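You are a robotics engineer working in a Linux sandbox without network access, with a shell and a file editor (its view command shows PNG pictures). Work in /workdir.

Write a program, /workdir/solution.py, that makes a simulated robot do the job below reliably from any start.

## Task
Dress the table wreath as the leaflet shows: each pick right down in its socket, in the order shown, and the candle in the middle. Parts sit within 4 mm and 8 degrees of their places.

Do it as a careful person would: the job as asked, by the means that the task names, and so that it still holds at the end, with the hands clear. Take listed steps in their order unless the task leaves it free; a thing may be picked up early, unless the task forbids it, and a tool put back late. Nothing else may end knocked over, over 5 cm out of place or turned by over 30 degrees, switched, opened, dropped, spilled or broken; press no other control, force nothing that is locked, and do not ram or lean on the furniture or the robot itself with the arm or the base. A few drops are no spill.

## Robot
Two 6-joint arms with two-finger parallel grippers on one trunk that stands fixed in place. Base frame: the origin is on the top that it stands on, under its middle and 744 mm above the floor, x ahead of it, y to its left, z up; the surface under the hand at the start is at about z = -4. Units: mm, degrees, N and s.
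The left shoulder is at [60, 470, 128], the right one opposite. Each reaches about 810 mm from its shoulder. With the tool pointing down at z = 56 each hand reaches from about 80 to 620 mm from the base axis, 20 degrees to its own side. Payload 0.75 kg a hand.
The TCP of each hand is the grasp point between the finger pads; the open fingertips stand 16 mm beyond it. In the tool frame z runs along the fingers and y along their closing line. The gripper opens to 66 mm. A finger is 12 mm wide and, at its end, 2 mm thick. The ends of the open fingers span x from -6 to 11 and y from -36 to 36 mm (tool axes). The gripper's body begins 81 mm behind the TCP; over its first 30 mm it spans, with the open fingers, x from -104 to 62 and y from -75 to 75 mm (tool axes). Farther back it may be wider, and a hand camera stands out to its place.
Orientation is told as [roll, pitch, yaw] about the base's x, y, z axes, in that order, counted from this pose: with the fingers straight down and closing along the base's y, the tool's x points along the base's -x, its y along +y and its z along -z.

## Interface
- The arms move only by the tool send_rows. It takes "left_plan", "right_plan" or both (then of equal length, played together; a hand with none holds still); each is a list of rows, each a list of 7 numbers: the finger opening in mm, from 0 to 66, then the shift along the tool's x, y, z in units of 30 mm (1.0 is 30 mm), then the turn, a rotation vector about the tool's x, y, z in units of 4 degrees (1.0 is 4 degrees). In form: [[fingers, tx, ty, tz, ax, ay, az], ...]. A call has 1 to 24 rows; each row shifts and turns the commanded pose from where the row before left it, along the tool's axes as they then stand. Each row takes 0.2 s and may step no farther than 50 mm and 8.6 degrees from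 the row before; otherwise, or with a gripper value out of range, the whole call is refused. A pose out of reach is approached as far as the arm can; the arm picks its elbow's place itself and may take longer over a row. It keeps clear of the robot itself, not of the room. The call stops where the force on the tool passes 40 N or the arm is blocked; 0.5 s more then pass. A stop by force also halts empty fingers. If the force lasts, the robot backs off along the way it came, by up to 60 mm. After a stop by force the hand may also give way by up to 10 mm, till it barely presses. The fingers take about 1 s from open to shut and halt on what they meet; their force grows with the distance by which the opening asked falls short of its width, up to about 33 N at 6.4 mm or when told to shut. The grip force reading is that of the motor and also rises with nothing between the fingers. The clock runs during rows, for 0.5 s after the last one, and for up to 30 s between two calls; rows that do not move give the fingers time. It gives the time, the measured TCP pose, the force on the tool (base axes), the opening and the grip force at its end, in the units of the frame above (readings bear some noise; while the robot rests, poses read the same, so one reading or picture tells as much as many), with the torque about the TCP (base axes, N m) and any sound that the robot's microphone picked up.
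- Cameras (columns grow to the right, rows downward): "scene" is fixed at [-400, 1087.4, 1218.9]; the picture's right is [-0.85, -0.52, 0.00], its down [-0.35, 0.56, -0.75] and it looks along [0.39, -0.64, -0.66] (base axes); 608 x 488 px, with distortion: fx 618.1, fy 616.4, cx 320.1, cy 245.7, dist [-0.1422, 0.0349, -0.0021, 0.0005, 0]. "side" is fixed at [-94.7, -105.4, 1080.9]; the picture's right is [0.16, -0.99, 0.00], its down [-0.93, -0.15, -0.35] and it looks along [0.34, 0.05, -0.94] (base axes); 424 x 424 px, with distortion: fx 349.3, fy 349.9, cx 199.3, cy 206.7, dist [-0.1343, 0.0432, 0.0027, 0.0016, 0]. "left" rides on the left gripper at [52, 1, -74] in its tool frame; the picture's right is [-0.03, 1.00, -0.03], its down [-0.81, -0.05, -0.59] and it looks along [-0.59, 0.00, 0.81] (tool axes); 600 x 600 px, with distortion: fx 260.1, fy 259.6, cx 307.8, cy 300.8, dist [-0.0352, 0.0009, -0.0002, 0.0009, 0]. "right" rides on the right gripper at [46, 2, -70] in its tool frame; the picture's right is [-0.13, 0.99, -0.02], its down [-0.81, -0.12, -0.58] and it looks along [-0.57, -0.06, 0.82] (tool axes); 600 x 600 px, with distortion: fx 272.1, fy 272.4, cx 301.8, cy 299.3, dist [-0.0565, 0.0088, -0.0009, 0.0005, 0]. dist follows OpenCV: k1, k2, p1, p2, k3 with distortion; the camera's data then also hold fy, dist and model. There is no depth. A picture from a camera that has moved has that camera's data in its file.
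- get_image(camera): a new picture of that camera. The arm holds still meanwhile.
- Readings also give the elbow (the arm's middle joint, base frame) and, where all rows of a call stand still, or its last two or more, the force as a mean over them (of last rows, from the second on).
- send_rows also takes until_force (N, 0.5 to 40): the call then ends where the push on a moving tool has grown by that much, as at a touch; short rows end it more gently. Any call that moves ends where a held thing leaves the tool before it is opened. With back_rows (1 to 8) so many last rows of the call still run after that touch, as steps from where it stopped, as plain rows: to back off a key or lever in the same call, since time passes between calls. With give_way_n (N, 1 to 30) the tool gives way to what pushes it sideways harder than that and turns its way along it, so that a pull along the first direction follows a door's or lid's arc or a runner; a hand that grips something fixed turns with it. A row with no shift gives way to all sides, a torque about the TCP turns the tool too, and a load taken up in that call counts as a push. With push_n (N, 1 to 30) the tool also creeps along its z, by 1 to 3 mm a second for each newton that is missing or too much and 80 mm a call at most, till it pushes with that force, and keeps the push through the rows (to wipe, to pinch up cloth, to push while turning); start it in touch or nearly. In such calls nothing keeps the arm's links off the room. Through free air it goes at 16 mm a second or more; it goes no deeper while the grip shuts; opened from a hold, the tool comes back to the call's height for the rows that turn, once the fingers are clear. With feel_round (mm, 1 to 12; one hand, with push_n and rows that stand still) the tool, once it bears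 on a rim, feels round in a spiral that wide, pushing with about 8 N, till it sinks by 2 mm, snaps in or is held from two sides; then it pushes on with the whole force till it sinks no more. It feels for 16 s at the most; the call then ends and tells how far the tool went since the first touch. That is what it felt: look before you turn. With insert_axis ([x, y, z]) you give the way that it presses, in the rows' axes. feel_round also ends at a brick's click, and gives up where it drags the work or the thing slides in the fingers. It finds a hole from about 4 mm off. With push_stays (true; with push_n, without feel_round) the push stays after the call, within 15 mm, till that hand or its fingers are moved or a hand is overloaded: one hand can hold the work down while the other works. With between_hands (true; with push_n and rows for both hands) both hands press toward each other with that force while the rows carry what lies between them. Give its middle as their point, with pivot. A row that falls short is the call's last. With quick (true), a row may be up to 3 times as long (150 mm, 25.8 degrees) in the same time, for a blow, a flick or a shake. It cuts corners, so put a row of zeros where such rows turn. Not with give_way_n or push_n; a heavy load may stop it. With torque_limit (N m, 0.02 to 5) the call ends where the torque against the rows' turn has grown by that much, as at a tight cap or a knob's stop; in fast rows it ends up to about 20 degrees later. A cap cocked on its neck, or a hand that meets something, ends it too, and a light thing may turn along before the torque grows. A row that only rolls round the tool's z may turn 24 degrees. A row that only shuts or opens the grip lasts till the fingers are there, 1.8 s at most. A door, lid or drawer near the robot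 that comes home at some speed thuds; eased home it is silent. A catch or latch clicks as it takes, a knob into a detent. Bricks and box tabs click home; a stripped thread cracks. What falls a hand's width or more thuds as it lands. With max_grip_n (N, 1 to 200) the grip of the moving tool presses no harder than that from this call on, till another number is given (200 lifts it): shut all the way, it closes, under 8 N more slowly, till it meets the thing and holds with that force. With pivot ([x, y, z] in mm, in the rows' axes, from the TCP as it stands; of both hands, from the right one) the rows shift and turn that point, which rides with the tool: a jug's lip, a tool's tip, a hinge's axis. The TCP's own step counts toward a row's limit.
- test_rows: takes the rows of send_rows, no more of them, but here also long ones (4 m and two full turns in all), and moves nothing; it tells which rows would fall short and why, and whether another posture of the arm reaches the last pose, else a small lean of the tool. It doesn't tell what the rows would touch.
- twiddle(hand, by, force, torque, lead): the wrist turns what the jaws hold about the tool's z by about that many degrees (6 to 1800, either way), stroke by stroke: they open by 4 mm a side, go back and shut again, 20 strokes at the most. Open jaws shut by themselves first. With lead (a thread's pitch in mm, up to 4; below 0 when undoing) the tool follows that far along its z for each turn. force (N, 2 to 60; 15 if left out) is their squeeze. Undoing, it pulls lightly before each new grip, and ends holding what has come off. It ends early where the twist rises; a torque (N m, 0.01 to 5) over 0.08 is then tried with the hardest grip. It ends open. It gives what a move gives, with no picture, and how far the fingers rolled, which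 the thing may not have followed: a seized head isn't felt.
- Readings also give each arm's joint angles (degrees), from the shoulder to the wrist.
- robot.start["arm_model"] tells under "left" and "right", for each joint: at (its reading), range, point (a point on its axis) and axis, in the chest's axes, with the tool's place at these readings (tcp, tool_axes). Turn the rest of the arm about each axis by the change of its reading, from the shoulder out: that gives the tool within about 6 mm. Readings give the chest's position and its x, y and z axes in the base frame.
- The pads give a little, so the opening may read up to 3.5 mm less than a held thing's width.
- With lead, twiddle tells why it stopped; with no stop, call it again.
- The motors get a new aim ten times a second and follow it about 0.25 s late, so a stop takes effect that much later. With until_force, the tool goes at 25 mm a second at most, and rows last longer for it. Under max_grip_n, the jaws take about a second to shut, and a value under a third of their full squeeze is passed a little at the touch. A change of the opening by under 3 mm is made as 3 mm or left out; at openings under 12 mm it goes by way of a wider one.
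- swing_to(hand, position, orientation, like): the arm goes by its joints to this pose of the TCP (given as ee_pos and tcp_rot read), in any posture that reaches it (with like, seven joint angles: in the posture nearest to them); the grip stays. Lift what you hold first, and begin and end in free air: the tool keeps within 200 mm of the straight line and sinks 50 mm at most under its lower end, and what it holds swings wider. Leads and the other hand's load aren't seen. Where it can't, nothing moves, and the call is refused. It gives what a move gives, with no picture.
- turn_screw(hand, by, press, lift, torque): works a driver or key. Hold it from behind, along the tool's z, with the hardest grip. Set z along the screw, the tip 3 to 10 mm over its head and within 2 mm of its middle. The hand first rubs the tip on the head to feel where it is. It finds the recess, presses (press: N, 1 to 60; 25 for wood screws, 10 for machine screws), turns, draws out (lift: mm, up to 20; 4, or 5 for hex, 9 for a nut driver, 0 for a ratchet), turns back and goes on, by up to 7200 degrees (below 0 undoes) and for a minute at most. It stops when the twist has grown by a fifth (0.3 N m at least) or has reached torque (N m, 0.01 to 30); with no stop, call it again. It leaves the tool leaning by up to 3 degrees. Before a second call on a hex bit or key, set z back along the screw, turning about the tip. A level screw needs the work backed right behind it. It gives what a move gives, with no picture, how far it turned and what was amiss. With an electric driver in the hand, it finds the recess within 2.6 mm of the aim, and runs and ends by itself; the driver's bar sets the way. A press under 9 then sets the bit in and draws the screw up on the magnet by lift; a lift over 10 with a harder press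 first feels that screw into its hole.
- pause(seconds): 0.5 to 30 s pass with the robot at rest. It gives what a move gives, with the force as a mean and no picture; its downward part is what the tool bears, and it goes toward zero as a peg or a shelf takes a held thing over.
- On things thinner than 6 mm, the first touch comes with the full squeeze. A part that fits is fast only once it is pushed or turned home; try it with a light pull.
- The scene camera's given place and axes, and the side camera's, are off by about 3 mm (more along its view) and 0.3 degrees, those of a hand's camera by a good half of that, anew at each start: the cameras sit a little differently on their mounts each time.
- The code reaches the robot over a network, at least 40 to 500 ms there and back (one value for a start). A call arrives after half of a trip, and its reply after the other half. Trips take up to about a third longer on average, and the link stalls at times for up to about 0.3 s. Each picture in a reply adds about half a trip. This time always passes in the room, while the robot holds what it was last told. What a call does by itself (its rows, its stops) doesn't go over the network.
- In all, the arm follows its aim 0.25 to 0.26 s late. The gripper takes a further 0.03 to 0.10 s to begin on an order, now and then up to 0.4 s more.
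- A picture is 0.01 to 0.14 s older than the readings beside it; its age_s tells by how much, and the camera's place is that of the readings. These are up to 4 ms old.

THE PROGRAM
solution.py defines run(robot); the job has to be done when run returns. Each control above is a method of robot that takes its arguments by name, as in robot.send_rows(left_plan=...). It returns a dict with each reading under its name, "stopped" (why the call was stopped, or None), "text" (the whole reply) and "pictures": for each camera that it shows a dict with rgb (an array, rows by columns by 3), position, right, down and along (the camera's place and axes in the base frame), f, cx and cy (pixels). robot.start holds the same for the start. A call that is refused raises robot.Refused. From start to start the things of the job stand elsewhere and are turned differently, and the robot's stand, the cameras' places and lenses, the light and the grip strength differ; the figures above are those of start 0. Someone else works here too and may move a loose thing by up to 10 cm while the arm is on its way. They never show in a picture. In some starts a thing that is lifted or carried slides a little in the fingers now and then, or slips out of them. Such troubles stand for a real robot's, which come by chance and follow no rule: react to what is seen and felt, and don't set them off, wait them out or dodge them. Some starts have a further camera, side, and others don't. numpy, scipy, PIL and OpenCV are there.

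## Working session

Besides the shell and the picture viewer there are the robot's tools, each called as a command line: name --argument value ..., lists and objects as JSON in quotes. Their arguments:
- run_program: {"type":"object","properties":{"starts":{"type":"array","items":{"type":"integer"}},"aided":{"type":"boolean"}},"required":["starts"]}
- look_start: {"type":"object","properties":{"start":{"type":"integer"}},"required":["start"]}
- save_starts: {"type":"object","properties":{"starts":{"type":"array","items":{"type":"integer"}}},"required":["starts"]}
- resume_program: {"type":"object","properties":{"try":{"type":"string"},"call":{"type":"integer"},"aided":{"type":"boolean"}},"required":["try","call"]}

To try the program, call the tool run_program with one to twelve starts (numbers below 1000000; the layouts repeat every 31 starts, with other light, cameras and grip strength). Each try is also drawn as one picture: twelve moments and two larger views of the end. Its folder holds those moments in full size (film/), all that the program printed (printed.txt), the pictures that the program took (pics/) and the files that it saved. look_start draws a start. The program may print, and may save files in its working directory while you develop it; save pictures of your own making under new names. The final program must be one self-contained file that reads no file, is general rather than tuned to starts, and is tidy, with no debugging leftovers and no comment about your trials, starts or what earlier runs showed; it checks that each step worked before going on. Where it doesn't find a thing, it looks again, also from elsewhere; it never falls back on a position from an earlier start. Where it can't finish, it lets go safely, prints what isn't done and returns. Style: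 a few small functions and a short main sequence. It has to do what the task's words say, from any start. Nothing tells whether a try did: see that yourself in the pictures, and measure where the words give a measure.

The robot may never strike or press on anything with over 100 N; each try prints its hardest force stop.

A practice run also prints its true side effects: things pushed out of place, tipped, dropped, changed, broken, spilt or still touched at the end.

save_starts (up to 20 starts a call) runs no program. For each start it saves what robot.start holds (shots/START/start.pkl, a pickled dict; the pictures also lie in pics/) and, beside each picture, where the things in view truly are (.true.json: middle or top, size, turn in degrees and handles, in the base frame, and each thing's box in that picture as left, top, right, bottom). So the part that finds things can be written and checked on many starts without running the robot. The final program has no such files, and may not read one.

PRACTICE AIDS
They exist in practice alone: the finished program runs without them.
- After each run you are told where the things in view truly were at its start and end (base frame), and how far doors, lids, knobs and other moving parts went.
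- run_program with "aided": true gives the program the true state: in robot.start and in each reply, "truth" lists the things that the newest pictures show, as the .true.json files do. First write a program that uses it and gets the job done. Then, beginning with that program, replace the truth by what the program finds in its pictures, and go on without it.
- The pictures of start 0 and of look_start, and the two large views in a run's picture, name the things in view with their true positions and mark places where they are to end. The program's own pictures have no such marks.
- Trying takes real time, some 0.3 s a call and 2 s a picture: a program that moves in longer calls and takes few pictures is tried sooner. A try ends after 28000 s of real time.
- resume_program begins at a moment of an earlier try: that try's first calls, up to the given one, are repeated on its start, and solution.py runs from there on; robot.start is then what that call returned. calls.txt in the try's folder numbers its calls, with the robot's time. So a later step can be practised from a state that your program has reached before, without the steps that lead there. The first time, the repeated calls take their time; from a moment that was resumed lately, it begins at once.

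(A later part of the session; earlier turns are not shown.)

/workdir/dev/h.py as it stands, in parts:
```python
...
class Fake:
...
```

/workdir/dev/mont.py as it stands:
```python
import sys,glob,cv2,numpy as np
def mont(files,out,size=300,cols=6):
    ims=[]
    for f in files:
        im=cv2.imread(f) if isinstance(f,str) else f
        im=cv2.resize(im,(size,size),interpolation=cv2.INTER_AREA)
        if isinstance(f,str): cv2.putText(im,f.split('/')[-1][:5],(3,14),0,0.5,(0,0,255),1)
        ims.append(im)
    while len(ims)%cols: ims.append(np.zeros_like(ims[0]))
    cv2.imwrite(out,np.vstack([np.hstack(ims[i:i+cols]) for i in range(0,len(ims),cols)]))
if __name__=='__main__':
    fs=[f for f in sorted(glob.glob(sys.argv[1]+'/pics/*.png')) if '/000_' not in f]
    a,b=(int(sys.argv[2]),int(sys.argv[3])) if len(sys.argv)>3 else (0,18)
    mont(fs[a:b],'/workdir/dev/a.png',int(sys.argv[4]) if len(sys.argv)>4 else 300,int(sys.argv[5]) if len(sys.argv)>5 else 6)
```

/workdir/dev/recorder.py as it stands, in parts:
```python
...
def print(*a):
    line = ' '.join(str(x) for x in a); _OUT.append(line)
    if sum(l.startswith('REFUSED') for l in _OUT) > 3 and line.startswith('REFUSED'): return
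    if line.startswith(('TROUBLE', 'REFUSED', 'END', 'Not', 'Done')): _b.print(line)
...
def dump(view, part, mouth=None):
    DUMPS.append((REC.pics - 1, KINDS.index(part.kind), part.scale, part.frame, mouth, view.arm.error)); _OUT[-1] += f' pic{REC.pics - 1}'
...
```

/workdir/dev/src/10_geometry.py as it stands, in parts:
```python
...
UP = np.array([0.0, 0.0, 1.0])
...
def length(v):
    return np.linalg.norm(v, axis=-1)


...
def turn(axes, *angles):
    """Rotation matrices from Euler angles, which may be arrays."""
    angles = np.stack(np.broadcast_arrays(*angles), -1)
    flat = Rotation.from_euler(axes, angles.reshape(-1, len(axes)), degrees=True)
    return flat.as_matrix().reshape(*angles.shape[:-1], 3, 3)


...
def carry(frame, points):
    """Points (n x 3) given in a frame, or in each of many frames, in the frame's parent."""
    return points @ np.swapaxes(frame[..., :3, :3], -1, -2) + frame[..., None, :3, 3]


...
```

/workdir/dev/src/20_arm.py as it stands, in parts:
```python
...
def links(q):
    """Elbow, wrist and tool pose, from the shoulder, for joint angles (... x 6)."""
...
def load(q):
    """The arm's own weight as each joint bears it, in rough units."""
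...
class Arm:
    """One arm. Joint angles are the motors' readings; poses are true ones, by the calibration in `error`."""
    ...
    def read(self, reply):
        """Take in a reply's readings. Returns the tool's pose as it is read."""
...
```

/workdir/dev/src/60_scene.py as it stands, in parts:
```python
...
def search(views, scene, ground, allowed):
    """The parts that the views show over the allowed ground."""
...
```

```bash
cd /workdir; grep -n "MOVE\|close\|  at \|TROUBLE\|found" runs/014_start1/out.txt | tail -50; sed -n 1,80p runs/014_start5/out.txt
```

```text
455:    close [ 0.3  0.1 -0.6] [0.1 0.  1. ] 0.73 truth [-2.2  0.8  1.2] tilt 4 mine 7
461:    at [-0.1 -0.1  0.7] 0.62
485:MOVE heather right -> 11 lean 33 call 708
486:    close [-1.6 -0.5  1.2] [0. 0. 1.] 0.69 truth [-1.8  0.1  2.3] tilt 3 mine 4
492:    at [ 0.3  0.  -0.3] 0.61
529:MOVE heather left -> None lean 150 call 767
530:    close [1.8 0.  0.8] [-0. -0. -1.] 0.57 truth [ 2.8 -0.3 -1.3] tilt 180 mine 179
536:    at [ 0.4  0.  -0.1] 0.17
537:TROUBLE 782 the heather is no longer there
539:  found pumpkin [([257.0, 9.0, 53.0], 0, 0.86), ([435.0, 54.0, 53.0], 3, 0.82), ([386.0, -123.0, 52.0], 5, 0.78)]
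540:  found candle [([359.0, -19.0, 47.0], 0, 0.66)]
541:  found gourd [([461.0, -48.0, 53.0], 0, 0.67), ([334.0, 82.0, 53.0], 3, 0.67), ([283.0, -95.0, 53.0], 7, 0.64)]
542:  found pine cone [([388.0, 82.0, 64.0], 1, 0.81), ([256.0, -46.0, 63.0], 2, 0.77), ([434.0, -96.0, 62.0], 4, 0.73)]
543:  found heather [([459.0, 175.0, 8.0], 177, 0.66), ([285.0, 54.0, 82.0], 1, 0.63), ([333.0, -121.0, 83.0], 3, 0.61)]
545:MOVE heather left -> None lean 150 call 856
546:    close [1.9 0.1 0.7] [-0. -0. -1.] 0.57 truth [ 2.9 -0.4 -1.3] tilt 180 mine 179
552:    at [ 0.4  0.1 -0.1] 0.18
553:TROUBLE 869 the heather is no longer there
555:  found pumpkin [([435.0, 54.0, 53.0], 3, 0.84), ([257.0, 9.0, 53.0], 1, 0.81), ([386.0, -123.0, 52.0], 1, 0.77)]
556:  found candle [([359.0, -20.0, 48.0], 0, 0.67)]
557:  found gourd [([334.0, 82.0, 53.0], 2, 0.74), ([283.0, -94.0, 53.0], 3, 0.65), ([461.0, -49.0, 53.0], 0, 0.65)]
558:  found pine cone [([388.0, 82.0, 63.0], 0, 0.81), ([256.0, -46.0, 64.0], 4, 0.8), ([434.0, -96.0, 62.0], 9, 0.72)]
559:  found heather [([460.0, 175.0, 7.0], 177, 0.65), ([285.0, 54.0, 82.0], 1, 0.65), ([333.0, -121.0, 83.0], 2, 0.62)]
561:MOVE heather left -> None lean 150 call 943
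562:    close [1.1 0.6 1.4] [-0. -0. -1.] 0.57 truth [ 3.  -0.5 -0.9] tilt 180 mine 179
568:    at [0.1 0.1 0.3] 0.17
569:TROUBLE 955 the heather is no longer there
571:  found pumpkin [([257.0, 8.0, 52.0], 1, 0.82), ([435.0, 54.0, 52.0], 2, 0.82), ([385.0, -123.0, 52.0], 1, 0.79)]
572:  found candle [([359.0, -19.0, 47.0], 0, 0.66)]
573:  found gourd [([283.0, -95.0, 53.0], 2, 0.74), ([334.0, 83.0, 53.0], 3, 0.67), ([461.0, -48.0, 53.0], 0, 0.62)]
574:  found pine cone [([388.0, 82.0, 62.0], 7, 0.8), ([256.0, -46.0, 62.0], 1, 0.78), ([434.0, -96.0, 61.0], 5, 0.73)]
575:  found heather [([459.0, 175.0, 8.0], 177, 0.68), ([285.0, 54.0, 82.0], 1, 0.66), ([333.0, -122.0, 82.0], 7, 0.63)]
577:MOVE heather left -> None lean 150 call 1029
578:    close [ 1.8 -0.   0.9] [-0. -0. -1.] 0.57 truth [ 2.9 -0.3 -1. ] tilt 180 mine 179
584:    at [-0.  -0.2  0.5] 0.09
585:TROUBLE 1042 the heather is no longer there
587:  found pumpkin [([435.0, 54.0, 52.0], 2, 0.85), ([257.0, 8.0, 52.0], 1, 0.82), ([385.0, -123.0, 53.0], 2, 0.79)]
588:  found candle [([359.0, -20.0, 47.0], 0, 0.65)]
589:  found gourd [([334.0, 82.0, 53.0], 3, 0.7), ([283.0, -95.0, 53.0], 2, 0.66), ([462.0, -49.0, 53.0], 0, 0.62)]
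590:  found pine cone [([388.0, 82.0, 63.0], 9, 0.78), ([256.0, -46.0, 64.0], 8, 0.74), ([434.0, -96.0, 62.0], 10, 0.72)]
591:  found heather [([459.0, 175.0, 8.0], 177, 0.67), ([285.0, 54.0, 82.0], 1, 0.65), ([334.0, -122.0, 83.0], 7, 0.62)]
593:MOVE heather left -> None lean 150 call 1116
594:    close [ 2.1 -0.4  2.2] [-0. -0. -1.] 0.55 truth [ 2.7 -0.2 -2.5] tilt 180 mine 179
600:    at [ 0.5  1.1 -0.3] 0.26
601:TROUBLE 1129 the heather is no longer there
603:  found pumpkin [([435.0, 54.0, 53.0], 2, 0.85), ([257.0, 9.0, 52.0], 1, 0.84), ([385.0, -123.0, 52.0], 2, 0.8)]
604:  found candle [([358.0, -20.0, 47.0], 0, 0.66)]
605:  found gourd [([334.0, 82.0, 53.0], 3, 0.69), ([461.0, -49.0, 53.0], 0, 0.65), ([283.0, -95.0, 53.0], 6, 0.63), ([523.0, -115.0, 33.0], 154, 0.28)]
606:  found pine cone [([387.0, 82.0, 64.0], 10, 0.78), ([256.0, -46.0, 63.0], 0, 0.75), ([434.0, -96.0, 61.0], 10, 0.73)]
607:  found heather [([460.0, 175.0, 6.0], 177, 0.64), ([285.0, 53.0, 82.0], 3, 0.64), ([334.0, -121.0, 83.0], 2, 0.63)]
grain -116.27856
  found pumpkin [([156.0, 316.0, 36.0], 2, 0.88), ([353.0, -315.0, 38.0], 1, 0.87), ([534.0, 325.0, 40.0], 3, 0.87)]
  found candle [([136.0, -324.0, 29.0], 5, 0.7)]
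  found gourd [([448.0, 250.0, 40.0], 2, 0.84), ([456.0, 332.0, 40.0], 1, 0.83), ([119.0, -84.0, 36.0], 1, 0.81)]
  found pine cone [([217.0, -429.0, 8.0], 71, 0.79), ([431.0, -319.0, 52.0], 10, 0.63), ([371.0, 256.0, 51.0], 3, 0.54), ([447.0, -331.0, 22.0], 23, 0.29)]
  found heather [([437.0, -233.0, 71.0], 3, 0.68), ([522.0, 239.0, 73.0], 2, 0.64), ([361.0, -227.0, 72.0], 5, 0.64)]
  costs [[2.0, 1.8, 1.8], [3.0, 3.2, 3.0], [2.4, 2.2, 2.2]]
MOVE pumpkin left -> 8 lean 33 call 75
    close [  1.4  -1.9 -33.3] [0. 1. 0.] 0.15 truth [ -0.3 -41.2   2.9] tilt 65 mine 90
TROUBLE 81 the pumpkin is not where it was
Trouble: the pumpkin is not where it was.
  found pumpkin [([353.0, -315.0, 39.0], 1, 0.88), ([534.0, 325.0, 39.0], 3, 0.87), ([154.0, 249.0, 12.0], 66, 0.8)]
  found candle [([138.0, -322.0, 31.0], 0, 0.85)]
  found gourd [([448.0, 250.0, 40.0], 2, 0.84), ([456.0, 332.0, 40.0], 1, 0.81), ([119.0, -85.0, 36.0], 1, 0.8)]
  found pine cone [([217.0, -429.0, 8.0], 72, 0.77), ([431.0, -319.0, 52.0], 9, 0.64), ([371.0, 256.0, 51.0], 14, 0.5), ([448.0, -332.0, 16.0], 29, 0.33)]
  found heather [([361.0, -226.0, 71.0], 7, 0.69), ([522.0, 240.0, 72.0], 2, 0.66), ([437.0, -232.0, 72.0], 3, 0.65)]
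  costs [[3.0, 3.2, 3.0], [2.5, 2.3, 2.3], [2.4, 2.3, 2.3]]
MOVE pumpkin left -> 8 lean 33 call 155
    close [ 0.2 -0.5 -0.2] [-0.1 -0.9  0.4] 0.75 truth [ 1.8  0.9 -0.9] tilt 65 mine 64
      step [-0.  -1.   0.3]
      step [-0.2  0.  -0.2]
      step [ 0.1  0.1 -0.4]
      step [ 0.  -0.3  0.1]
      step [-0.1  0.2 -0.4]
    at [-1.1 -0.3  1.3] 0.78
    gripped 41.27793821922962
      held [-0.8  0.1  0.1] [23.9 -0.6 39.8] moved [ 0.1 -0.4  0. ] 0.78 truth [2.1 1.9 0.4] tilt 27 mine 26 pic49
      step [ 0.1  1.  -1.4]
      step [ 0.  -0.3  0.4]
      follow [0 1 8 9] [ 0.5 -0.3  0. ] 0.34 [2.  2.  0.1 0.7]
      held [-0.8  0.1  0.1] [24.  -0.6 39.7] moved [ 0.2 -0.  -0.1] 0.5 truth [2.2 2.1 0.7] tilt 2 mine 0 pic50
      step [-0.1 -0.2 -0.2]
      step [ 0.4  0.1 -0.2]
      step [-0.1  1.5 -1. ]
      step [ 0.4  0.3 -0.9]
      lower 0.0 [0.6 0.5 0.8] [ 1.1 -2.1  2.4]
      lower 3.7 [ 0.4  0.2 -0.7] [-2.4  3.6  6.4]
      RETRY pic51
      held [-1.4  0.2  1.2] [23.7 -0.6 40.6] moved [-0.1 -0.   0.8] 0.71 truth [3.7 1.6 1.6] tilt 16 mine 16 pic52
      step [ 0.6  0.2 -0.2]
      step [ 0.1 -0.3  0.4]
      follow [0 1 8] [-0.1  0.1  0. ] -0.34 [0.7 0.2 0. ]
      held [-1.2  0.1  1. ] [23.6 -0.5 40.6] moved [-0.2  0.2 -0. ] 0.52 truth [2.4 2.4 1.5] tilt 1 mine 1 pic53
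      step [-0.3  0.3  0.3]
      step [ 0.5  0.1 -0.6]
      step [-0.7 -0.2 -0.9]
      step [ 0.6 -0.4 -0.5]
      step [-0.4  0.9 -2.4]
      step [-1.   0.9 -1.4]
      step [ 1.3 -0.6  1.1]
      step [ 0.2 -0.6  2. ]
      step [-0.9  1.3 -1. ]
      step [-0.4 -1.   1.5]
      step [-0.1 -0.  -0.8]
      step [0.4 0.4 0.1]
      lower 0.0 [-0.   0.1 -0.9] [ 1.9 -0.4  2.1]
      lower 3.7 [-0.5 -1.5 -2.2] [ 0.1 -2.1  4.2]
      lower 7.5 [-1.4 -2.5 -4.7] [-1.  -2.5  5. ]
      RETRY pic54
      held [-1.3  0.2  0.9] [23.3 -0.5 40.7] moved [-0.5  0.1  0.1] 0.72 truth [3.2 2.3 0.2] tilt 6 mine 5 pic55
      step [-0.2 -0.5 -0.4]
      step [ 0.2  0.3 -0.7]
      follow [1 8] [0.1 0.2 0. ] -0.05 [0.6 0. ]
      held [-1.2  0.1  0.7] [22.9 -0.4 40.8] moved [-0.3  0.1  0. ] 0.51 truth [2.1 2.9 1.4] tilt 1 mine 1 pic56
      step [-0.2  0.3  0.3]
      step [-1.  -0.2 -0.4]
      step [0.5 0.2 0.5]
      step [0.9 0.3 0.1]
      step [-0.2  0.2 -1.4]
      step [ 0.1  0.1 -1.2]
      step [-0.7  0.5 -1.3]
      step [-1.  -0.4  0.6]
      step [ 1.   0.9 -0.1]
      step [ 0.  -0.3  0.9]
      step [-0.3 -0.2 -0. ]
      step [-0.   0.   0.1]
      lower 0.0 [-0.4 -0.3 -0.6] [ 0.7 -0.7  2.4]
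      lower 3.7 [-0.7 -0.2 -3.9] [ 1.3 -1.8  3.2]
      lower 7.5 [-0.5 -0.4 -7.5] [ 1.6 -1.   3.3]
      lower 11.2 [ -0.3  -0.6 -11.2] [ 0.9 -0.6  2.8]
```

```bash
cd /workdir; grep -n "def run_in" -A14 runs/014_start5/solution.py; grep -n "def step" -A18 runs/014_start5/solution.py; tail -75 runs/016_start5/out.txt; ls runs/014_start1/pics | grep png | awk -F_ '$1>=765 && $1<=785'; ls runs/014_start1/pics | tail -3; sed -n 778,784p runs/014_start1/calls.txt | cut -c1-200
```

```text
251:    def run_in(self, tool, offsets, point):
252-        """Step up to a pose through these offsets. Returns how far from its aim a point on the hand ends."""
253-        for offset in offsets:
254-            self.step(shifted(tool, offset))
255-            print("      step", (self.tool() - shifted(tool, offset))[:3] @ np.r_[point, 1])  #D
256-        return (self.tool() - shifted(tool, offsets[-1]))[:3] @ np.r_[point, 1]
257-
258-    def grip(self, fingers, squeeze=200):
259-        self.fingers, self.squeeze, self.held = fingers, squeeze, None
260-        self.play([self.command] * 3)
261-
262-    def look(self):
263-        return View(self, self.robot.get_image(camera=self.name)["pictures"][self.name])
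264-
265-
241:    def step(self, tool, free=True):
242-        """Go a short way to a pose. In free air, learn from where the joints come to rest."""
243-        q = self.joints(tool)
244-        way = np.sign(q - self.q) * (abs(q - self.q) > [0.03, 0.06, 0.06, 0.06, 0.06, 0.15])
245-        q0 = self.q  #D
246-        self.aim(np.where(way, q - self.lag(q, way), self.command))
247-        GL.append((self.name, free, q0, q, self.q, self.command, self.trail.copy()))  #D
248-        if free:
249-            self.trail += 0.8 * np.clip(self.q - q, -0.5, 0.5) * [way < 0, way > 0]
250-
251-    def run_in(self, tool, offsets, point):
252-        """Step up to a pose through these offsets. Returns how far from its aim a point on the hand ends."""
253-        for offset in offsets:
254-            self.step(shifted(tool, offset))
255-            print("      step", (self.tool() - shifted(tool, offset))[:3] @ np.r_[point, 1])  #D
256-        return (self.tool() - shifted(tool, offsets[-1]))[:3] @ np.r_[point, 1]
257-
258-    def grip(self, fingers, squeeze=200):
259-        self.fingers, self.squeeze, self.held = fingers, squeeze, None
      step [-0.9  0.   0.1] 
      step [0.8 0.  0.2] 
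      step [-0.7 -0.1 -0.3] 
      step [0.3 0.3 0.3] 
      step [ 0.3 -0.7 -0.7] 
      step [0.1 0.1 0.1] [1.4 1.3 3.2]
      step [0.2 0.4 0.6] [1.7 1.3 4.2]
      step [ 0.2 -0.   0.8] [0.9 0.6 3.5]
posture [57.7 39.1 44.5 -5.3 63.4  9.8] [-0.6  3.  -0.1]
      brace [-1.   2.3  1.7]
      step [-0.2  0.1 -3.6] 
      step [ 0.7 -0.2 -0.4] 
      step [-0.5  0.5  1. ] 
      step [-0.8 -0.  -1.8] 
      step [ 0.2 -0.6  0.1] 
      step [0.7 0.6 2. ] 
      step [-0.4  0.2 -0.2] [ 8.3 12.8  1.9]
      step [ 0.  -0.6 -2.1] [ 8.3 13.7  2.4]
      step [0.2 0.1 0.8] [ 8.  12.1  0.7]
posture [ 44.1  29.9  60.5  28.   70.9 -59.4] [ 0.1  2.1 -0.7]
      brace [0.1 2.2 0.3]
      step [ 0.6 -0.5 -0.2] 
      step [-0.7 -0.  -0.7] 
      step [ 0.5 -0.7 -1.2] 
      step [0.2 0.2 1.2] 
      step [0.2 0.2 1.2] 
      step [-0.2  0.1 -0.9] 
      step [-0.3 -0.   0.1] [4.5 5.3 2.4]
      step [ 0.4 -0.3  0.2] [4.9 3.7 2.9]
      step [-0.3 -0.   0.1] [3.8 3.5 1.1]
posture [ 69.5  18.4  78.5 -29.4  65.4  63.6] [0.7 3.8 0.7]
      brace [0.7 2.7 0.4]
      step [-0.7  0.8 -0.8] 
      step [ 0.2 -0.9 -0.9] 
      step [-0.5  0.3 -0.1] 
      step [-0.2  0.2 -0.5] 
      step [-0.2 -0.3 -0.1] 
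      step [ 0.6 -0.4  0.6] 
      step [-0.2  0.8 -0.5] [0.6 0.6 3.3]
      step [ 0.2  0.3 -0.2] [0.1 1.7 4.4]
      step [ 0.3  0.4 -0.1] [-0.7  0.9  3.6]
posture [ 61.7  33.2  54.8  32.3  98.8 -99.7] [ 0.3 -0.9 -0.9]
      brace [ 0.3 -0.6 -2.7]
      step [0.5 0.2 1. ] 
      step [ 0.1  0.1 -0. ] 
      step [ 0.3 -1.1 -1.6] 
      step [-0.6  0.2 -1.2] 
      step [-0.1 -0.1 -0.1] 
      step [ 0.5  0.5 -0.1] 
      step [-0.1 -0.7 -1. ] [1.9 4.1 3.9]
      step [-0.3 -0.3 -0.9] [1.8 3.1 3.3]
      step [-0.3 -0.8 -1.4] [1.3 2.8 2.9]
posture [ 56.   21.9  73.1 -14.4  54.5  27. ] [-0.2  1.7  0.9]
      brace [-0.4  1.5 -0.8]
      step [-0.5  0.2 -1.7] 
      step [-0.4 -0.5  0.6] 
      step [ 0.   0.5 -0.1] 
      step [ 0.3 -0.3  0.3] 
      step [-0.2  0.3 -0.3] 
      step [-0.1 -0.2  0.1] 
      step [ 0.2  0.5 -0.4] [0.3 2.2 4.1]
      step [0.1 0.2 0.3] [-0.6  1.9  3.5]
      step [ 0.3  0.  -0.2] [0.4 0.5 3.6]
posture [ 69.4  28.   63.7 -30.3  74.3  68. ] [ 0.2  2.7 -1.1]
      brace [ 0.2  3.1 -0.7]
      step [ 0.1  0.3 -2.5] 
      step [-0.   0.1  0.8] 
      step [-0.4 -0.1  0.1] 
      step [-0.3 -0.2 -1.1] 
      step [0.  0.4 0.5] 
      step [ 0.6 -0.4 -0.4] 
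      step [0.1 0.2 0.8] [3.3 8.5 1.8]
      step [-0.3 -0.6 -1.4] [2.6 8.5 1. ]
      step [-0.3 -0.1 -0.4] [3.3 7.9 2.2]
wall 230 cpu 5
770_right.png
776_right.png
782_right.png
993_right.png
996_right.json
996_right.png
778 940.4 s swing_to
779 941.2 s swing_to
780 942.0 s swing_to
781 942.1 s get_image
782 943.5 s send_rows
783 945.5 s send_rows
784 949.2 s send_rows
```

```bash
cd /workdir; cat > dev/t11.py <<'E'
exec(open('/workdir/dev/h.py').read())
d='014_start1'
L=pickle.load(open(f'runs/{d}/log.pkl','rb'))
idx=[k for k,l in enumerate(L) if l[0]=='get_image']
fs=[f for f in sorted(glob.glob(f'runs/{d}/pics/*.png'),key=lambda f:int(os.path.basename(f).split('_')[0])) if '/000_' not in f]
n=[i for i,k in enumerate(idx) if 767<=k<=782]
mont([cv2.imread(fs[i]) for i in n],'/workdir/dev/a.png',450,3);print(n)
E
python3 dev/t11.py
```

```text
[134, 135, 136]
```

View /workdir/dev/a.png

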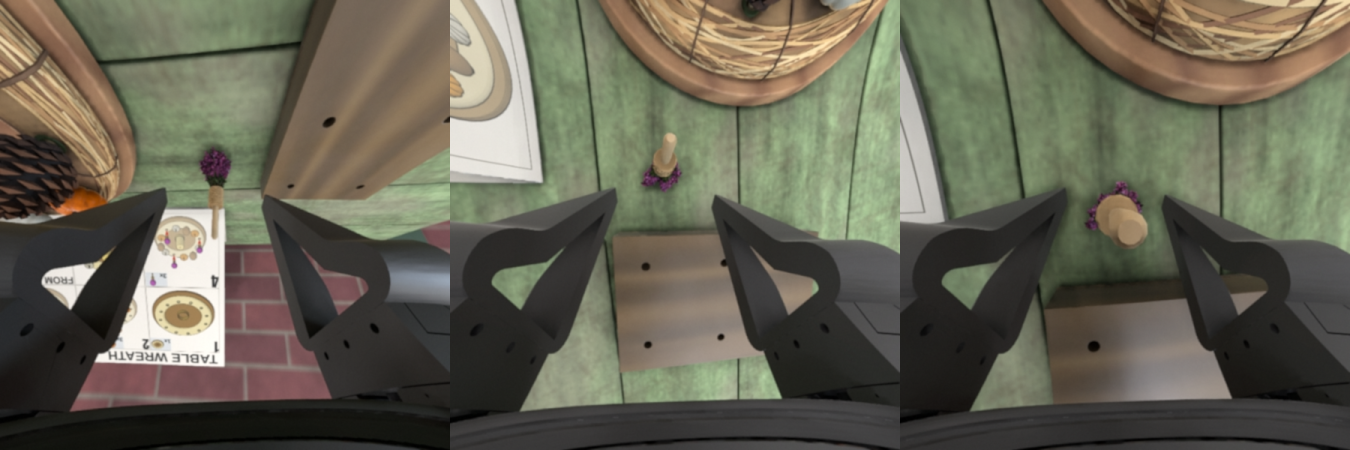

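```bash
cd /workdir; python3 dev/e4.py | cut -c1-190 | tail -70; python3 - <<'E'
import pickle
GL,D=pickle.load(open('/workdir/runs/016_start5/dbg.pkl','rb'))
import collections,re
c=collections.Counter(re.sub(r'[-\d.]+','#',t)[:260] for _,t in D)
for k,v in c.most_common(8): print(v,k)
E
```

```text
121 robot's body 6.0 [ 64. -44. 147. -12. 100.  -8.] fix -1/-1 [-12.  39. -17.] [ 29.  50. 140.] up 33/41 ball 29 at -24
122 robot's body 8.0 [ 31. -22. 144.  -7. 109. -14.] fix -3/-1 [-12.  39. -17.] [ 41.  41. 150.] up 24/39 ball 23 at 8
123 robot's body 13.0 [-54.  -5. 141.   7.  90. -66.] fix 13/22 [ 7. 32. 15.] [ 57. -33.  80.] up 80/88 ball 40 at -26
124 robot's body 15.0 [-80.   7. 150. -40. 104. -53.] fix 9/15 [-19.  66. -89.] [ -0. -58. 160.] up 63/70 ball 13 at 42
125 robot's body 12.0 [-45.  -4. 151.  38.  53.  57.] fix 32/42 [-20. -44. -46.] [ 98. -52.  10.] up 106/112 ball 7 at -49
126 robot's body 8.0 [  -7.  -31.  165.   51.   57. -106.] fix 22/28 [   0.    0. -160.] [ 58.   0. 160.] up 84/87 ball 20 at -22
127 robot's body 23.0 [104.  12. 149.  41.  42. 111.] fix 7/21 [-20. -44. -46.] [-126.  100.   10.] up 109/119 ball 3 at -51
128 robot's body 4.0 [ 68. -42. 155.  15.  59.  74.] fix -3/-1 [  1. -66. -89.] [ 15.  56. 150.] up 58/63 ball 14 at -28
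129 robot's body 5.0 [  24.  -41.  166.  -78.   32. -112.] fix 3/4 [ -92.    0. -117.] [ 56. -15. 110.] up 61/62 ball 3 at -65
131 robot's body 6.0 [ 72. -31. 142. -20. 111. -28.] fix 8/5 [-12.  39. -17.] [ 41.  41. 160.] up 51/56 ball 27 at 14
132 robot's body 19.0 [-78. -10. 152. -15.  57. -22.] fix 2/12 [ 7. 35.  3.] [   2. -100.   10.] up 107/111 ball 0 at -44
133 robot's body 5.0 [ -9.   0. 145.  11.  64.  35.] fix 9/25 [  7. -33.  10.] [98. -4. 10.] up 125/133 ball 54 at -64
134 robot's body 4.0 [ 60. -51. 155. -25.  81.  46.] fix -6/-1 [ 50.   0. -80.] [ 41.  41. 160.] up 50/56 ball 0 at -11
135 robot's body 6.0 [-67. -21. 164. -63.  65. -45.] fix 17/19 [-19.  66. -89.] [-29. -50. 110.] up 76/76 ball 13 at -33
136 robot's body 3.0 [-18.   3. 147.  44.  84. -18.] fix 45/51 [ -5. -32.  15.] [98. 92. 10.] up 122/125 ball 0 at 23
137 robot's body 17.0 [-49.   2. 153. -35.  49. -94.] fix 18/28 [ -92.    0. -117.] [ 98. -68.  10.] up 107/110 ball 3 at -60
138 robot's body 8.0 [  90.  -26.  162.   53.   52. -131.] fix 27/31 [  1.  66. -89.] [-41.  41. 110.] up 85/89 ball 20 at -46
139 robot's body 9.0 [-83.  10. 150.  10.  40.  89.] fix 1/4 [ 12. -44. -46.] [  50. -100.   10.] up 117/119 ball 7 at -59
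140 robot's body 9.0 [ -5. -11. 158.  -7.  25. 103.] fix 29/36 [-20. -44. -46.] [ 98. -36.  10.] up 115/117 ball 7 at -85
141 robot's body 9.0 [ 92.   2. 156.  48.  30.  48.] fix 13/23 [-19. -66. -89.] [-30. 100.  10.] up 131/134 ball 7 at -86
142 robot's body 3.0 [ 59. -31. 162. -67.  87. -56.] fix 11/14 [ -92.    0. -117.] [57. 33. 80.] up 72/78 ball 3 at -70
143 robot's body 10.0 [ 30. -37. 151.  18.  74. -93.] fix 11/17 [  1.  66. -89.] [ 29.  50. 160.] up 72/76 ball 52 at -38
144 robot's body 5.0 [ 59.  -3. 142.  20.  78.  59.] fix 37/48 [-12. -39. -17.] [17. 64. 80.] up 106/114 ball 14 at 13
146 robot's body 14.0 [ 53.  -8. 138. -10.  94.  36.] fix 39/53 [ 7. 32. 15.] [47. 47. 80.] up 103/112 ball 26 at -30
147 robot's body 18.0 [ 25.  -9. 138.   1.  84.  67.] fix 32/46 [  7. -32.  15.] [57. 33. 80.] up 102/112 ball 46 at -33
149 robot's body 6.0 [  4.  -5. 136.  -2.  86.  53.] fix 40/51 [  7. -32.  15.] [ 64. -17.  80.] up 112/120 ball 42 at -36
150 robot's body 8.0 [ 64. -22. 146. -15.  97.  49.] fix 10/22 [ 7. 32. 15.] [47. 47. 80.] up 75/82 ball 38 at -6
151 robot's body 9.0 [ 10. -42. 148. -25. 114.  36.] fix -1/0 [  8.  39. -17.] [ 41. -41. 160.] up 49/53 ball 44 at 5
152 robot's body 14.0 [101. -33. 159.  10.  59. -14.] fix -3/1 [ 50.   0. -80.] [-15.  56. 120.] up 54/58 ball 0 at -45
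155 robot's body 9.0 [-34. -13. 142.  -6.  91. -95.] fix 6/15 [-8. 35.  3.] [ 41. -41. 110.] up 65/74 ball 39 at -23
157 robot's body 7.0 [-72. -46. 151. -15.  84.   1.] fix 6/12 [ 12.  44. -46.] [ 15. -56. 140.] up 64/73 ball 52 at -44
160 robot's body 17.0 [ 44. -19. 152.   7.  52.  33.] fix 2/14 [  7. -32.  15.] [98. 92. 10.] up 114/119 ball 0 at -56
161 robot's body 3.0 [-76.   9. 162.  63.  86. -82.] fix 14/17 [  1. -66. -89.] [ 98. -84.  10.] up 85/86 ball 0 at -16
162 robot's body 4.0 [  8. -11. 143. -14.  91.  80.] fix 19/29 [  7. -33.  10.] [ 50. -29. 110.] up 78/87 ball 42 at -20
167 robot's body 9.0 [ -1. -22. 161.  52.  54. -71.] fix 27/32 [ 50.   0. -80.] [57. 33. 80.] up 98/100 ball 0 at -72
169 robot's body 5.0 [-108.   21.  153.  -63.  120.   54.] fix 49/50 [ 50.   0. -80.] [-41. -41. 160.] up 89/91 ball 0 at 75
171 robot's body 11.0 [-74. -47. 152.   9.  78.  29.] fix -1/3 [ 12. -44. -46.] [ 15. -56. 140.] up 56/63 ball 54 at -40
172 robot's body 9.0 [ 98. -15. 160. -39.  52.  20.] fix 8/13 [  8.  39. -17.] [ 42. 100.  10.] up 92/94 ball 0 at -53
174 robot's body 12.0 [ 35. -15. 151.  -5.  49. -49.] fix 10/21 [-8. 35.  3.] [98. 92. 10.] up 110/118 ball 20 at -51
177 robot's body 13.0 [ 78. -30. 162.  56. 102. -28.] fix 6/6 [  1. -66. -89.] [-41.  41. 130.] up 62/64 ball 14 at -27
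179 robot's body 4.0 [ 69. -20. 153. -27.  57.  84.] fix 32/43 [  7. -32.  15.] [98. 76. 10.] up 101/109 ball 14 at -23
181 robot's body 5.0 [-34.   5. 152.  58.  60.  69.] fix -1/8 [ -92.    0. -117.] [ 98. -76.  10.] up 123/124 ball 3 at -74
185 robot's body 8.0 [  62.  -27.  155.   28.   56. -100.] fix 22/29 [  1.  66. -89.] [  0.  58. 140.] up 81/89 ball 20 at -30
186 robot's body 3.0 [-81. -17. 157.  50.  70.  17.] fix 20/23 [  1. -66. -89.] [ 41. -41. 110.] up 78/81 ball 14 at -40
187 robot's body 7.0 [-16. -12. 142.  17.  98. -19.] fix 16/25 [  7. -32.  15.] [66.  0. 80.] up 80/89 ball 32 at -46
188 robot's body 4.0 [-62.  -5. 141.  19. 112.  42.] fix -2/1 [ -8. -35.   3.] [ 50. -29. 160.] up 54/58 ball 24 at 23
189 robot's body 4.0 [ 95. -56. 160. -58. 109. 137.] fix 25/26 [ 12. -44. -64.] [ 58.   0. 160.] up 53/57 ball 14 at 61
190 robot's body 5.0 [-63. -42. 142.  15. 109.  44.] fix 22/16 [  7. -32.  15.] [ 56.  15. 160.] up 43/53 ball 24 at 11
194 robot's body 11.0 [ 92.  -2. 149.  65.  61.  94.] fix 33/42 [ -92.    0. -117.] [-17.  64.  80.] up 105/113 ball 3 at -47
195 robot's body 5.0 [ -8.  -5. 152.  43. 101. -39.] fix 18/24 [ 50.   0. -80.] [ 50.  29. 160.] up 76/82 ball 0 at 40
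196 robot's body 6.0 [  81.  -44.  145.   18.   97. -113.] fix -3/-5 [-0. 35.  3.] [-41.  41. 150.] up 53/59 ball 40 at -8
197 robot's body 10.0 [-52. -28. 164. -69. 110. -48.] fix 4/9 [ -92.    0. -117.] [ -0. -58. 120.] up 57/57 ball 13 at 57
198 robot's body 5.0 [ 25.  13. 144.   6.  53.  55.] fix 4/13 [  9. -42. -30.] [98. 52. 10.] up 137/142 ball 14 at -35
200 robot's body 17.0 [-33. -30. 148. -19.  82.  33.] fix 12/21 [ 50.   0. -80.] [ 41. -41. 160.] up 78/87 ball 0 at -1
202 robot's body 9.0 [ 38.  -8. 148.  -0.  58. -47.] fix 1/2 [-6. 33. 10.] [ 90. 100.  10.] up 121/126 ball 20 at -33
204 robot's body 11.0 [ 44.  -5. 152.  44.  61.  33.] fix 32/39 [-19. -66. -89.] [33. 57. 80.] up 100/104 ball 14 at -40
205 robot's body 12.0 [  7. -47. 141.   6. 111.  59.] fix 9/16 [ 1. 32. 15.] [ 41.  41. 150.] up 35/43 ball 25 at 29
207 robot's body 5.0 [ 37. -15. 156. -21.  32. 144.] fix 29/37 [ 12. -44. -46.] [ 98. 100.  10.] up 116/117 ball 7 at -80
208 robot's body 5.0 [-108.  -57.  154.  -57.  102. -113.] fix 19/17 [ -92.    0. -117.] [-56. -15. 160.] up 31/36 ball 3 at 29
209 robot's body 6.0 [-23. -49. 146. -16. 102.  85.] fix 2/2 [ -0. -35.   3.] [-15. -56. 160.] up 54/61 ball 38 at 11
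211 robot's body 7.0 [   9.   -7.  150.  -40.   93. -134.] fix -3/-2 [ -92.    0. -117.] [ 56.  15. 160.] up 48/55 ball 3 at 48
213 robot's body 11.0 [ 55. -16. 157.  27.  51. 115.] fix -2/12 [ -92.    0. -117.] [ 50.  29. 110.] up 58/71 ball 3 at -41
216 robot's body 13.0 [ 13.  -6. 151.  38.  98. -33.] fix 18/25 [ 50.   0. -80.] [ 41.  41. 160.] up 77/84 ball 0 at 36
217 robot's body 7.0 [ 21.  12. 153. -65.  68. -61.] fix -7/2 [ -92.    0. -117.] [98. 28. 10.] up 125/124 ball 13 at -6
286 he shoulder) 27.0 [-67.  42.  39.  -8. 129. 119.] fix 100/118 [ -92.    0. -117.] [ -34. -470.  320.] up 216/218 ball 7 at 411
311 robot's body 4.0 [-84.  12. 113. -16.  37.  35.] fix -4/15 [ -92.    0. -117.] [ -34. -470.  200.] up 288/288 ball 6 at 189
[-45.08 -28.76 -18.63  -9.09] [22.64 42.84 50.74 58.79] 219
(np.float64(31.1195980968076), np.int64(53), array([ 29.  , -50.23, 150.  ]), np.float64(91.1986740885841), np.int64(53), np.float64(-14.302732795222818))
(np.float64(30.104537512625523), np.int64(23), array([  18., -100.,   10.]), np.float64(96.88954404575533), np.int64(13), np.float64(-10.832119966750646))
(np.float64(33.245313406974795), np.int64(13), array([ 50.23,  29.  , 160.  ]), np.float64(98.26382118690816), np.int64(13), np.float64(8.790624188482218))
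96 every row is in reach
28 left hand would fall short: row #, #, # (row #: the arm would meet the robot's body; short by # mm and # degrees; no clear posture reaches the last pose from here)
15 left hand would fall short: row #, #, #, #, #, #, #, #, #, #, #, #, #, #, #, # (row #: the arm would meet the robot's body; short by # mm and # degrees; no clear posture reaches the last pose from here)
15 left hand would fall short: row #, # (row #: the arm would meet the robot's body; short by # mm and # degrees; no clear posture reaches the last pose from here)
14 left hand would fall short: row #, #, #, #, #, #, #, # (row #: the arm would meet the robot's body; short by # mm and # degrees; no clear posture reaches the last pose from here; it does with the tool turned by [#, #, #] degrees about the base axes)
13 left hand would fall short: row #, #, #, #, #, #, #, #, #, #, #, #, #, # (row #: the arm would meet the robot's body; short by # mm and # degrees; no clear posture reaches the last pose from here)
12 left hand would fall short: row #, #, #, #, #, #, #, #, #, #, #, #, #, #, # (row #: the arm would meet the robot's body; short by # mm and # degrees; no clear posture reaches the last pose from here)
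9 left hand would fall short: row #, #, #, #, #, #, #, #, #, #, #, #, # (row #: the arm would meet the robot's body; short by # mm and # degrees; no clear posture reaches the last pose from here)
```

```bash
cd /workdir; cat > dev/e5.py <<'E'
exec(open('/workdir/dev/h.py').read())
import re
GL,D=pickle.load(open('runs/016_start5/dbg.pkl','rb'))
L=pickle.load(open('runs/016_start5/log.pkl','rb'));arm=Arm(Fake(L[0][2]),'left')
B=[];OK=[]
for n,(path,text) in enumerate(D[:220]):
    m=re.search(r'\(row (\d+): ([^;]*); short by ([\d.]+)',text)
    if m and 'body' in m[2]:
        r=int(m[1]);st=length(links(path[r])[2][:3,3]-links(path[r-1])[2][:3,3]);f=np.clip(1-float(m[3])/st,0,1)
        B.append(path[r-1]+f*(path[r]-path[r-1]));OK+=list(path[max(r-6,0):r])
    elif not m: OK+=list(path[-6:])
B=np.array(B);OK=np.array(OK);print(len(B),len(OK))
pickle.dump((B,OK),open('dev/selfcol.pkl','wb'))
def F(q):
    e,w,t=links(q);zs=np.arange(-200,17,4.);p=carry(t,zs[:,None]*UP)
    col=length(p-np.clip(p[...,2:],-128,0)*UP)
    u=turn('ZY',q[:,0],q[:,1])[:,None,:,2];up=length(p-np.clip((p*u).sum(-1,keepdims=True),0,300)*u)
    pl=length(p-np.clip(p,[-190,-100,-128],[102,100,-118]))
    return np.c_[col.min(1),zs[col.argmin(1)],up.min(1),zs[up.argmin(1)],pl.min(1),zs[pl.argmin(1)]]
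np.set_printoptions(precision=0)
f=F(B);o=np.argsort(f[:,0])
for i in o[::2]: print(f[i],B[i])
print(np.percentile(F(OK),[0,1,5],axis=0))
E
python3 dev/e5.py
```

```text
165 1320
[ 45.  16.  45.  16. 120.  16.] [-57. -33. 144.  -2. 104.  -7.]
[ 54.  16.  54.  16. 147.  16.] [-20. -37. 141.  -8. 111.  -9.]
[ 57.  16.  57.  16. 109.  16.] [ 35. -28. 144.  -6. 101. -83.]
[ 60.  16.  60.  16. 118.  16.] [ 73. -30. 143.   9. 103. -72.]
[ 61.  16.  63.  16. 105.  16.] [ 76.  -9. 141.  -7. 104. -81.]
[ 65.  16.  65.  16. 117.  16.] [ 62. -44. 146. -11. 100.  -8.]
[ 71.  16.  72.  16. 106.  16.] [ 54. -18. 142.  -9. 102.  28.]
[ 75.  16.  75.  16. 131.  16.] [-22. -48. 145. -15. 102.  83.]
[76. 16. 82. 16. 86. 16.] [-39.  -6. 139.  -1.  99.  16.]
[ 79.  16.  79.  16. 124.  16.] [ 37. -25. 143. -16. 105. -43.]
[ 82.  16.  83.  16. 104.  16.] [ 61. -33. 144.  10.  95. -75.]
[85. 16. 88. 16. 93. 16.] [ 29. -11. 143. -15.  99. -49.]
[ 87.  16.  86.  16. 133.  16.] [-59.  -6. 139.  18. 112.  40.]
[90. 16. 92. 16. 98. 16.] [-59. -27. 143. -12.  94. -53.]
[ 92.  16.  92.  16. 123.  16.] [  79.  -44.  145.   17.   97. -110.]
[ 95.  16. 105.  16.  73.  16.] [-33. -13. 141.  -5.  91. -92.]
[ 96.  16. 100.  16.  89.  16.] [ 76. -27. 144.  12.  91.  36.]
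[ 97.  16. 100.  16.  94.  16.] [-16. -12. 141.  16.  98. -18.]
[ 101. -176.  101. -176.  117.    8.] [114. -48. 171. -69.  60. -23.]
[102.  16. 112.  16.  72.  16.] [  8. -11. 142. -14.  91.  79.]
[102.  -8. 102.  -8. 105.  16.] [  85.  -38.  150.   25.   94. -100.]
[105. -32. 105. -32.  76.  16.] [-77. -48. 153.  15.  79. -77.]
[106.  16. 116.  12.  71.  16.] [ 67. -26. 144.  -0.  83.  55.]
[108.  16. 125.  16.  55.  16.] [ -8.  -3. 138.  -6.  89.  87.]
[109.  16. 111.  16.  97.  16.] [ 44.   1. 140.  23. 102. 112.]
[112. -40. 105. -40. 161.  16.] [-53.  -7. 154. -37. 115.  43.]
[117.  16. 121.  16.  88.  16.] [-20. -20. 140. -13.  90.  33.]
[118. -68. 118. -68. 106.  16.] [ 53. -36. 157.  41.  93.  98.]
[118.  16. 122.  16.  87.  16.] [ 49. -10. 136.  -9.  94.  33.]
[ 119. -136.  118. -132.  118. -200.] [  84.    6.  165.   63.  105. -102.]
[ 123. -124.  123. -124.   89.   16.] [ 17. -42. 164. -52.  72. -29.]
[125.  16. 134.  16.  72.  16.] [ -2. -12. 138. -10.  88. -26.]
[ 126. -160.  126. -160.   82.    4.] [-90. -32. 166.  61.  57. -83.]
[126.  16. 181. -68.  31.  -4.] [-19.   4. 148.   9.  57.   6.]
[ 128. -104.  127. -104.  146.   16.] [ 76. -30. 160.  54. 101. -27.]
[128. -88. 128. -88.  91.  16.] [ 65. -37. 159. -40.  75. -96.]
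[131. -56. 130. -56. 147.  16.] [ -80.  -50.  154.  -43.  102. -129.]
[132. -24. 132. -24. 108.  16.] [ 12.  -7. 149.  36.  97. -32.]
[ 132. -104.  131. -104.  138.   16.] [ 93.  -4. 160.  55. 102. -98.]
[133.  16. 142.  16.  70.  16.] [ 26. -21. 141.   2.  81. -37.]
[ 134. -144.  134. -144.  107.   12.] [  5. -49. 164.   9.  34.  74.]
[ 136. -124.  136. -124.   98.   16.] [104. -51. 161.  -3.  43. -38.]
[ 136. -140.  134. -136.  123. -192.] [  27.    5.  163.   68.  105. -161.]
[ 137. -112.  137. -112.   79.   16.] [-87. -38. 160.  45.  66.  86.]
[137.  16. 173. -92.  37.   0.] [-67.  -4. 152.  -8.  51.  40.]
[ 137. -200.  137. -200.  167.  -60.] [  24.  -41.  165.  -77.   33. -111.]
[139. -68. 137. -68. 150.  16.] [  46.  -21.  154.  -48.  104. -100.]
[139. -84. 139. -84. 138.  16.] [ 55. -23. 157. -50.  95. -61.]
[140.  16. 177. -36.  23.  16.] [ -2.   0. 144. -17.  68.  68.]
[ 140. -112.  140. -116.  158.    0.] [ 23. -28. 160.  58.  92.  38.]
[ 141. -152.  141. -152.   96.   16.] [-66. -21. 163. -62.  66. -44.]
[142.  16. 151. -44.  52.  16.] [-24. -27. 149.   6.  66. -52.]
[142. -72. 142. -72.  96.  16.] [115.  -9. 155. -46.  90. -93.]
[ 143. -176.  143. -176.   70.  -52.] [  43.  -10.  164.   60.   40. -111.]
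[143.  16. 150. -40.  54.  16.] [ 11. -28. 149.  10.  67. -45.]
[144.  16. 170.  16.  30.  16.] [ 45.  -2. 137.   4.  78.  82.]
[ 145. -136.  145. -140.  172.  -16.] [ 57. -32. 161. -65.  87. -54.]
[146.   4. 152. -36.  52.  16.] [ 95. -10. 148.  31.  80. 100.]
[147.  16. 175. -52.  42.  16.] [  5.  -9. 147. -13.  63. -20.]
[ 150. -148.  150. -148.   69.   16.] [  88.  -26.  161.   52.   52. -128.]
[ 152. -140.  152. -140.   62.   16.] [ -1. -22. 160.  50.  55. -69.]
[153.  16. 182. -60.  21.  16.] [ 37.  -9. 147.  -0.  59. -45.]
[156. -12. 158. -24.  83.  16.] [ 74.  -6. 146.  37.  89. -28.]
[ 157. -132.  157. -132.  122.  -12.] [ -32.  -24.  158.  -56.   66. -149.]
[ 158.  -44.  160. -104.   57.    8.] [ 53. -17. 155.  26.  53. 112.]
[ 159. -108.  159. -108.   89.    4.] [-80. -17. 156.  49.  71.  17.]
[ 162.    0.  201. -120.   61.  -32.] [-81.   9. 149.  10.  41.  87.]
[163.  16. 169. -44.  54.  16.] [ 16. -23. 147.  15.  66.  86.]
[166. -80. 170. -88.  73.  16.] [-66.  16. 152. -53.  87. 120.]
[168.  16. 174. -80.  30.  16.] [ 42. -20. 150.   7.  54.  31.]
[ 171. -156.  171. -156.   96.  -48.] [ 48.  -7. 157. -58.  53.  21.]
[ 171.  -44.  157.  -36.  132. -104.] [100.  21. 146.  52. 119. 136.]
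[ 171.   -4.  184. -124.   41.  -32.] [-52.  -3. 153.  27.  45. -37.]
[ 174. -120.  174. -120.   43.    4.] [-32. -18. 154. -22.  44. -71.]
[175.  16. 184. -88.  52.  16.] [ 33. -16. 150.  -5.  51. -47.]
[ 176.   12.  187. -112.   74.    8.] [-86.  -8. 152. -16.  45.  77.]
[ 178.  -84.  182. -104.   89.  -48.] [-27.   5. 152. -52.  73. -54.]
[ 184. -152.  184. -152.   83.  -20.] [ 36. -15. 155. -21.  33. 141.]
[ 187. -180.  186. -200.   88.  -48.] [ 90.   1. 155.  47.  31.  47.]
[ 193. -140.  193. -140.   71.    0.] [  67.  -13.  152.  -31.   41. -129.]
[ 195. -124.  198. -148.   99.    4.] [ 20.  11. 151. -64.  69. -60.]
[202. -84. 202. -88. 100.   0.] [  1.   3. 146. -54.  81. -82.]
[ 216. -156.  215. -172.  109.   16.] [ 90.  -3. 149.  64.  61.  92.]
[[  47. -200.   47. -200.   21. -200.]
 [  67. -200.   67. -200.   37. -192.]
 [  92. -168.   92. -200.   55.  -76.]]
```

```bash
cd /workdir; grep -A1 -h REFUSED runs/01*/out.txt | cut -c1-220 | sed 's/[0-9.-]\+/#/g' | sort | uniq -c | sort -rn | head; cat dev/t10.py; tail -1 runs/014*/out.txt; tail -n1 runs/014*/calls.txt
```

```text
     10 TROUBLE # the arm fell short
     10 REFUSED it found no way there; nothing moved
      9 #
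exec(open('/workdir/dev/h.py').read())
import builtins
for d in (sys.argv[1:] or SURVEYS):
    arms,views,tr,W=load_cal(d)
    f=f'/workdir/runs/{d}/scene.pkl'
    print=lambda *a:None
    W=face_front(W,views)
    if os.path.exists(f):
        sc=pickle.load(open(f,'rb'))
        for p in sc.parts: p.kind=[k for k in KINDS if k.name==p.kind.name][0]
    else: sc=Scene(W,views);pickle.dump(sc,open(f,'wb'))
    s=f'{d} yaw {(W.phase-tr[0]["yaw"]+180)%360-180:.0f} refind {(refind(W.moved([30,20],5),views).values-W.values).round(1)} n{len(sc.parts)}';t0=time.time()
    for _ in range(20):
        kind=next((k for k in KINDS if sc.empty(k)),None)
        if kind is None: break
        try: m=plan(arms,sc,kind)
        except Trouble as e: s+=' FAIL '+str(e);break
        s+=f' | {kind.name[:2]} {m.arm.name[0]}{m.place} l{angle_between(m.grip[:3,2],-UP):.0f} c{m.cost:.0f}'
        sc.parts.remove(m.part);sc.parts.append(m.part.at(m.rests[0] if m.place is None else pose(np.eye(3),sc.wreath.seats[m.place])))
    builtins.print(s,'t%.0f'%(time.time()-t0))
==> runs/014_start1/calls.txt <==
1202 1558.0 s swing_to

==> runs/014_start20/calls.txt <==
670 1055.9 s swing_to

==> runs/014_start5/calls.txt <==
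941 1331.3 s swing_to

==> runs/014_start7/calls.txt <==
727 1348.6 s swing_totail: option used in invalid context -- 1
```

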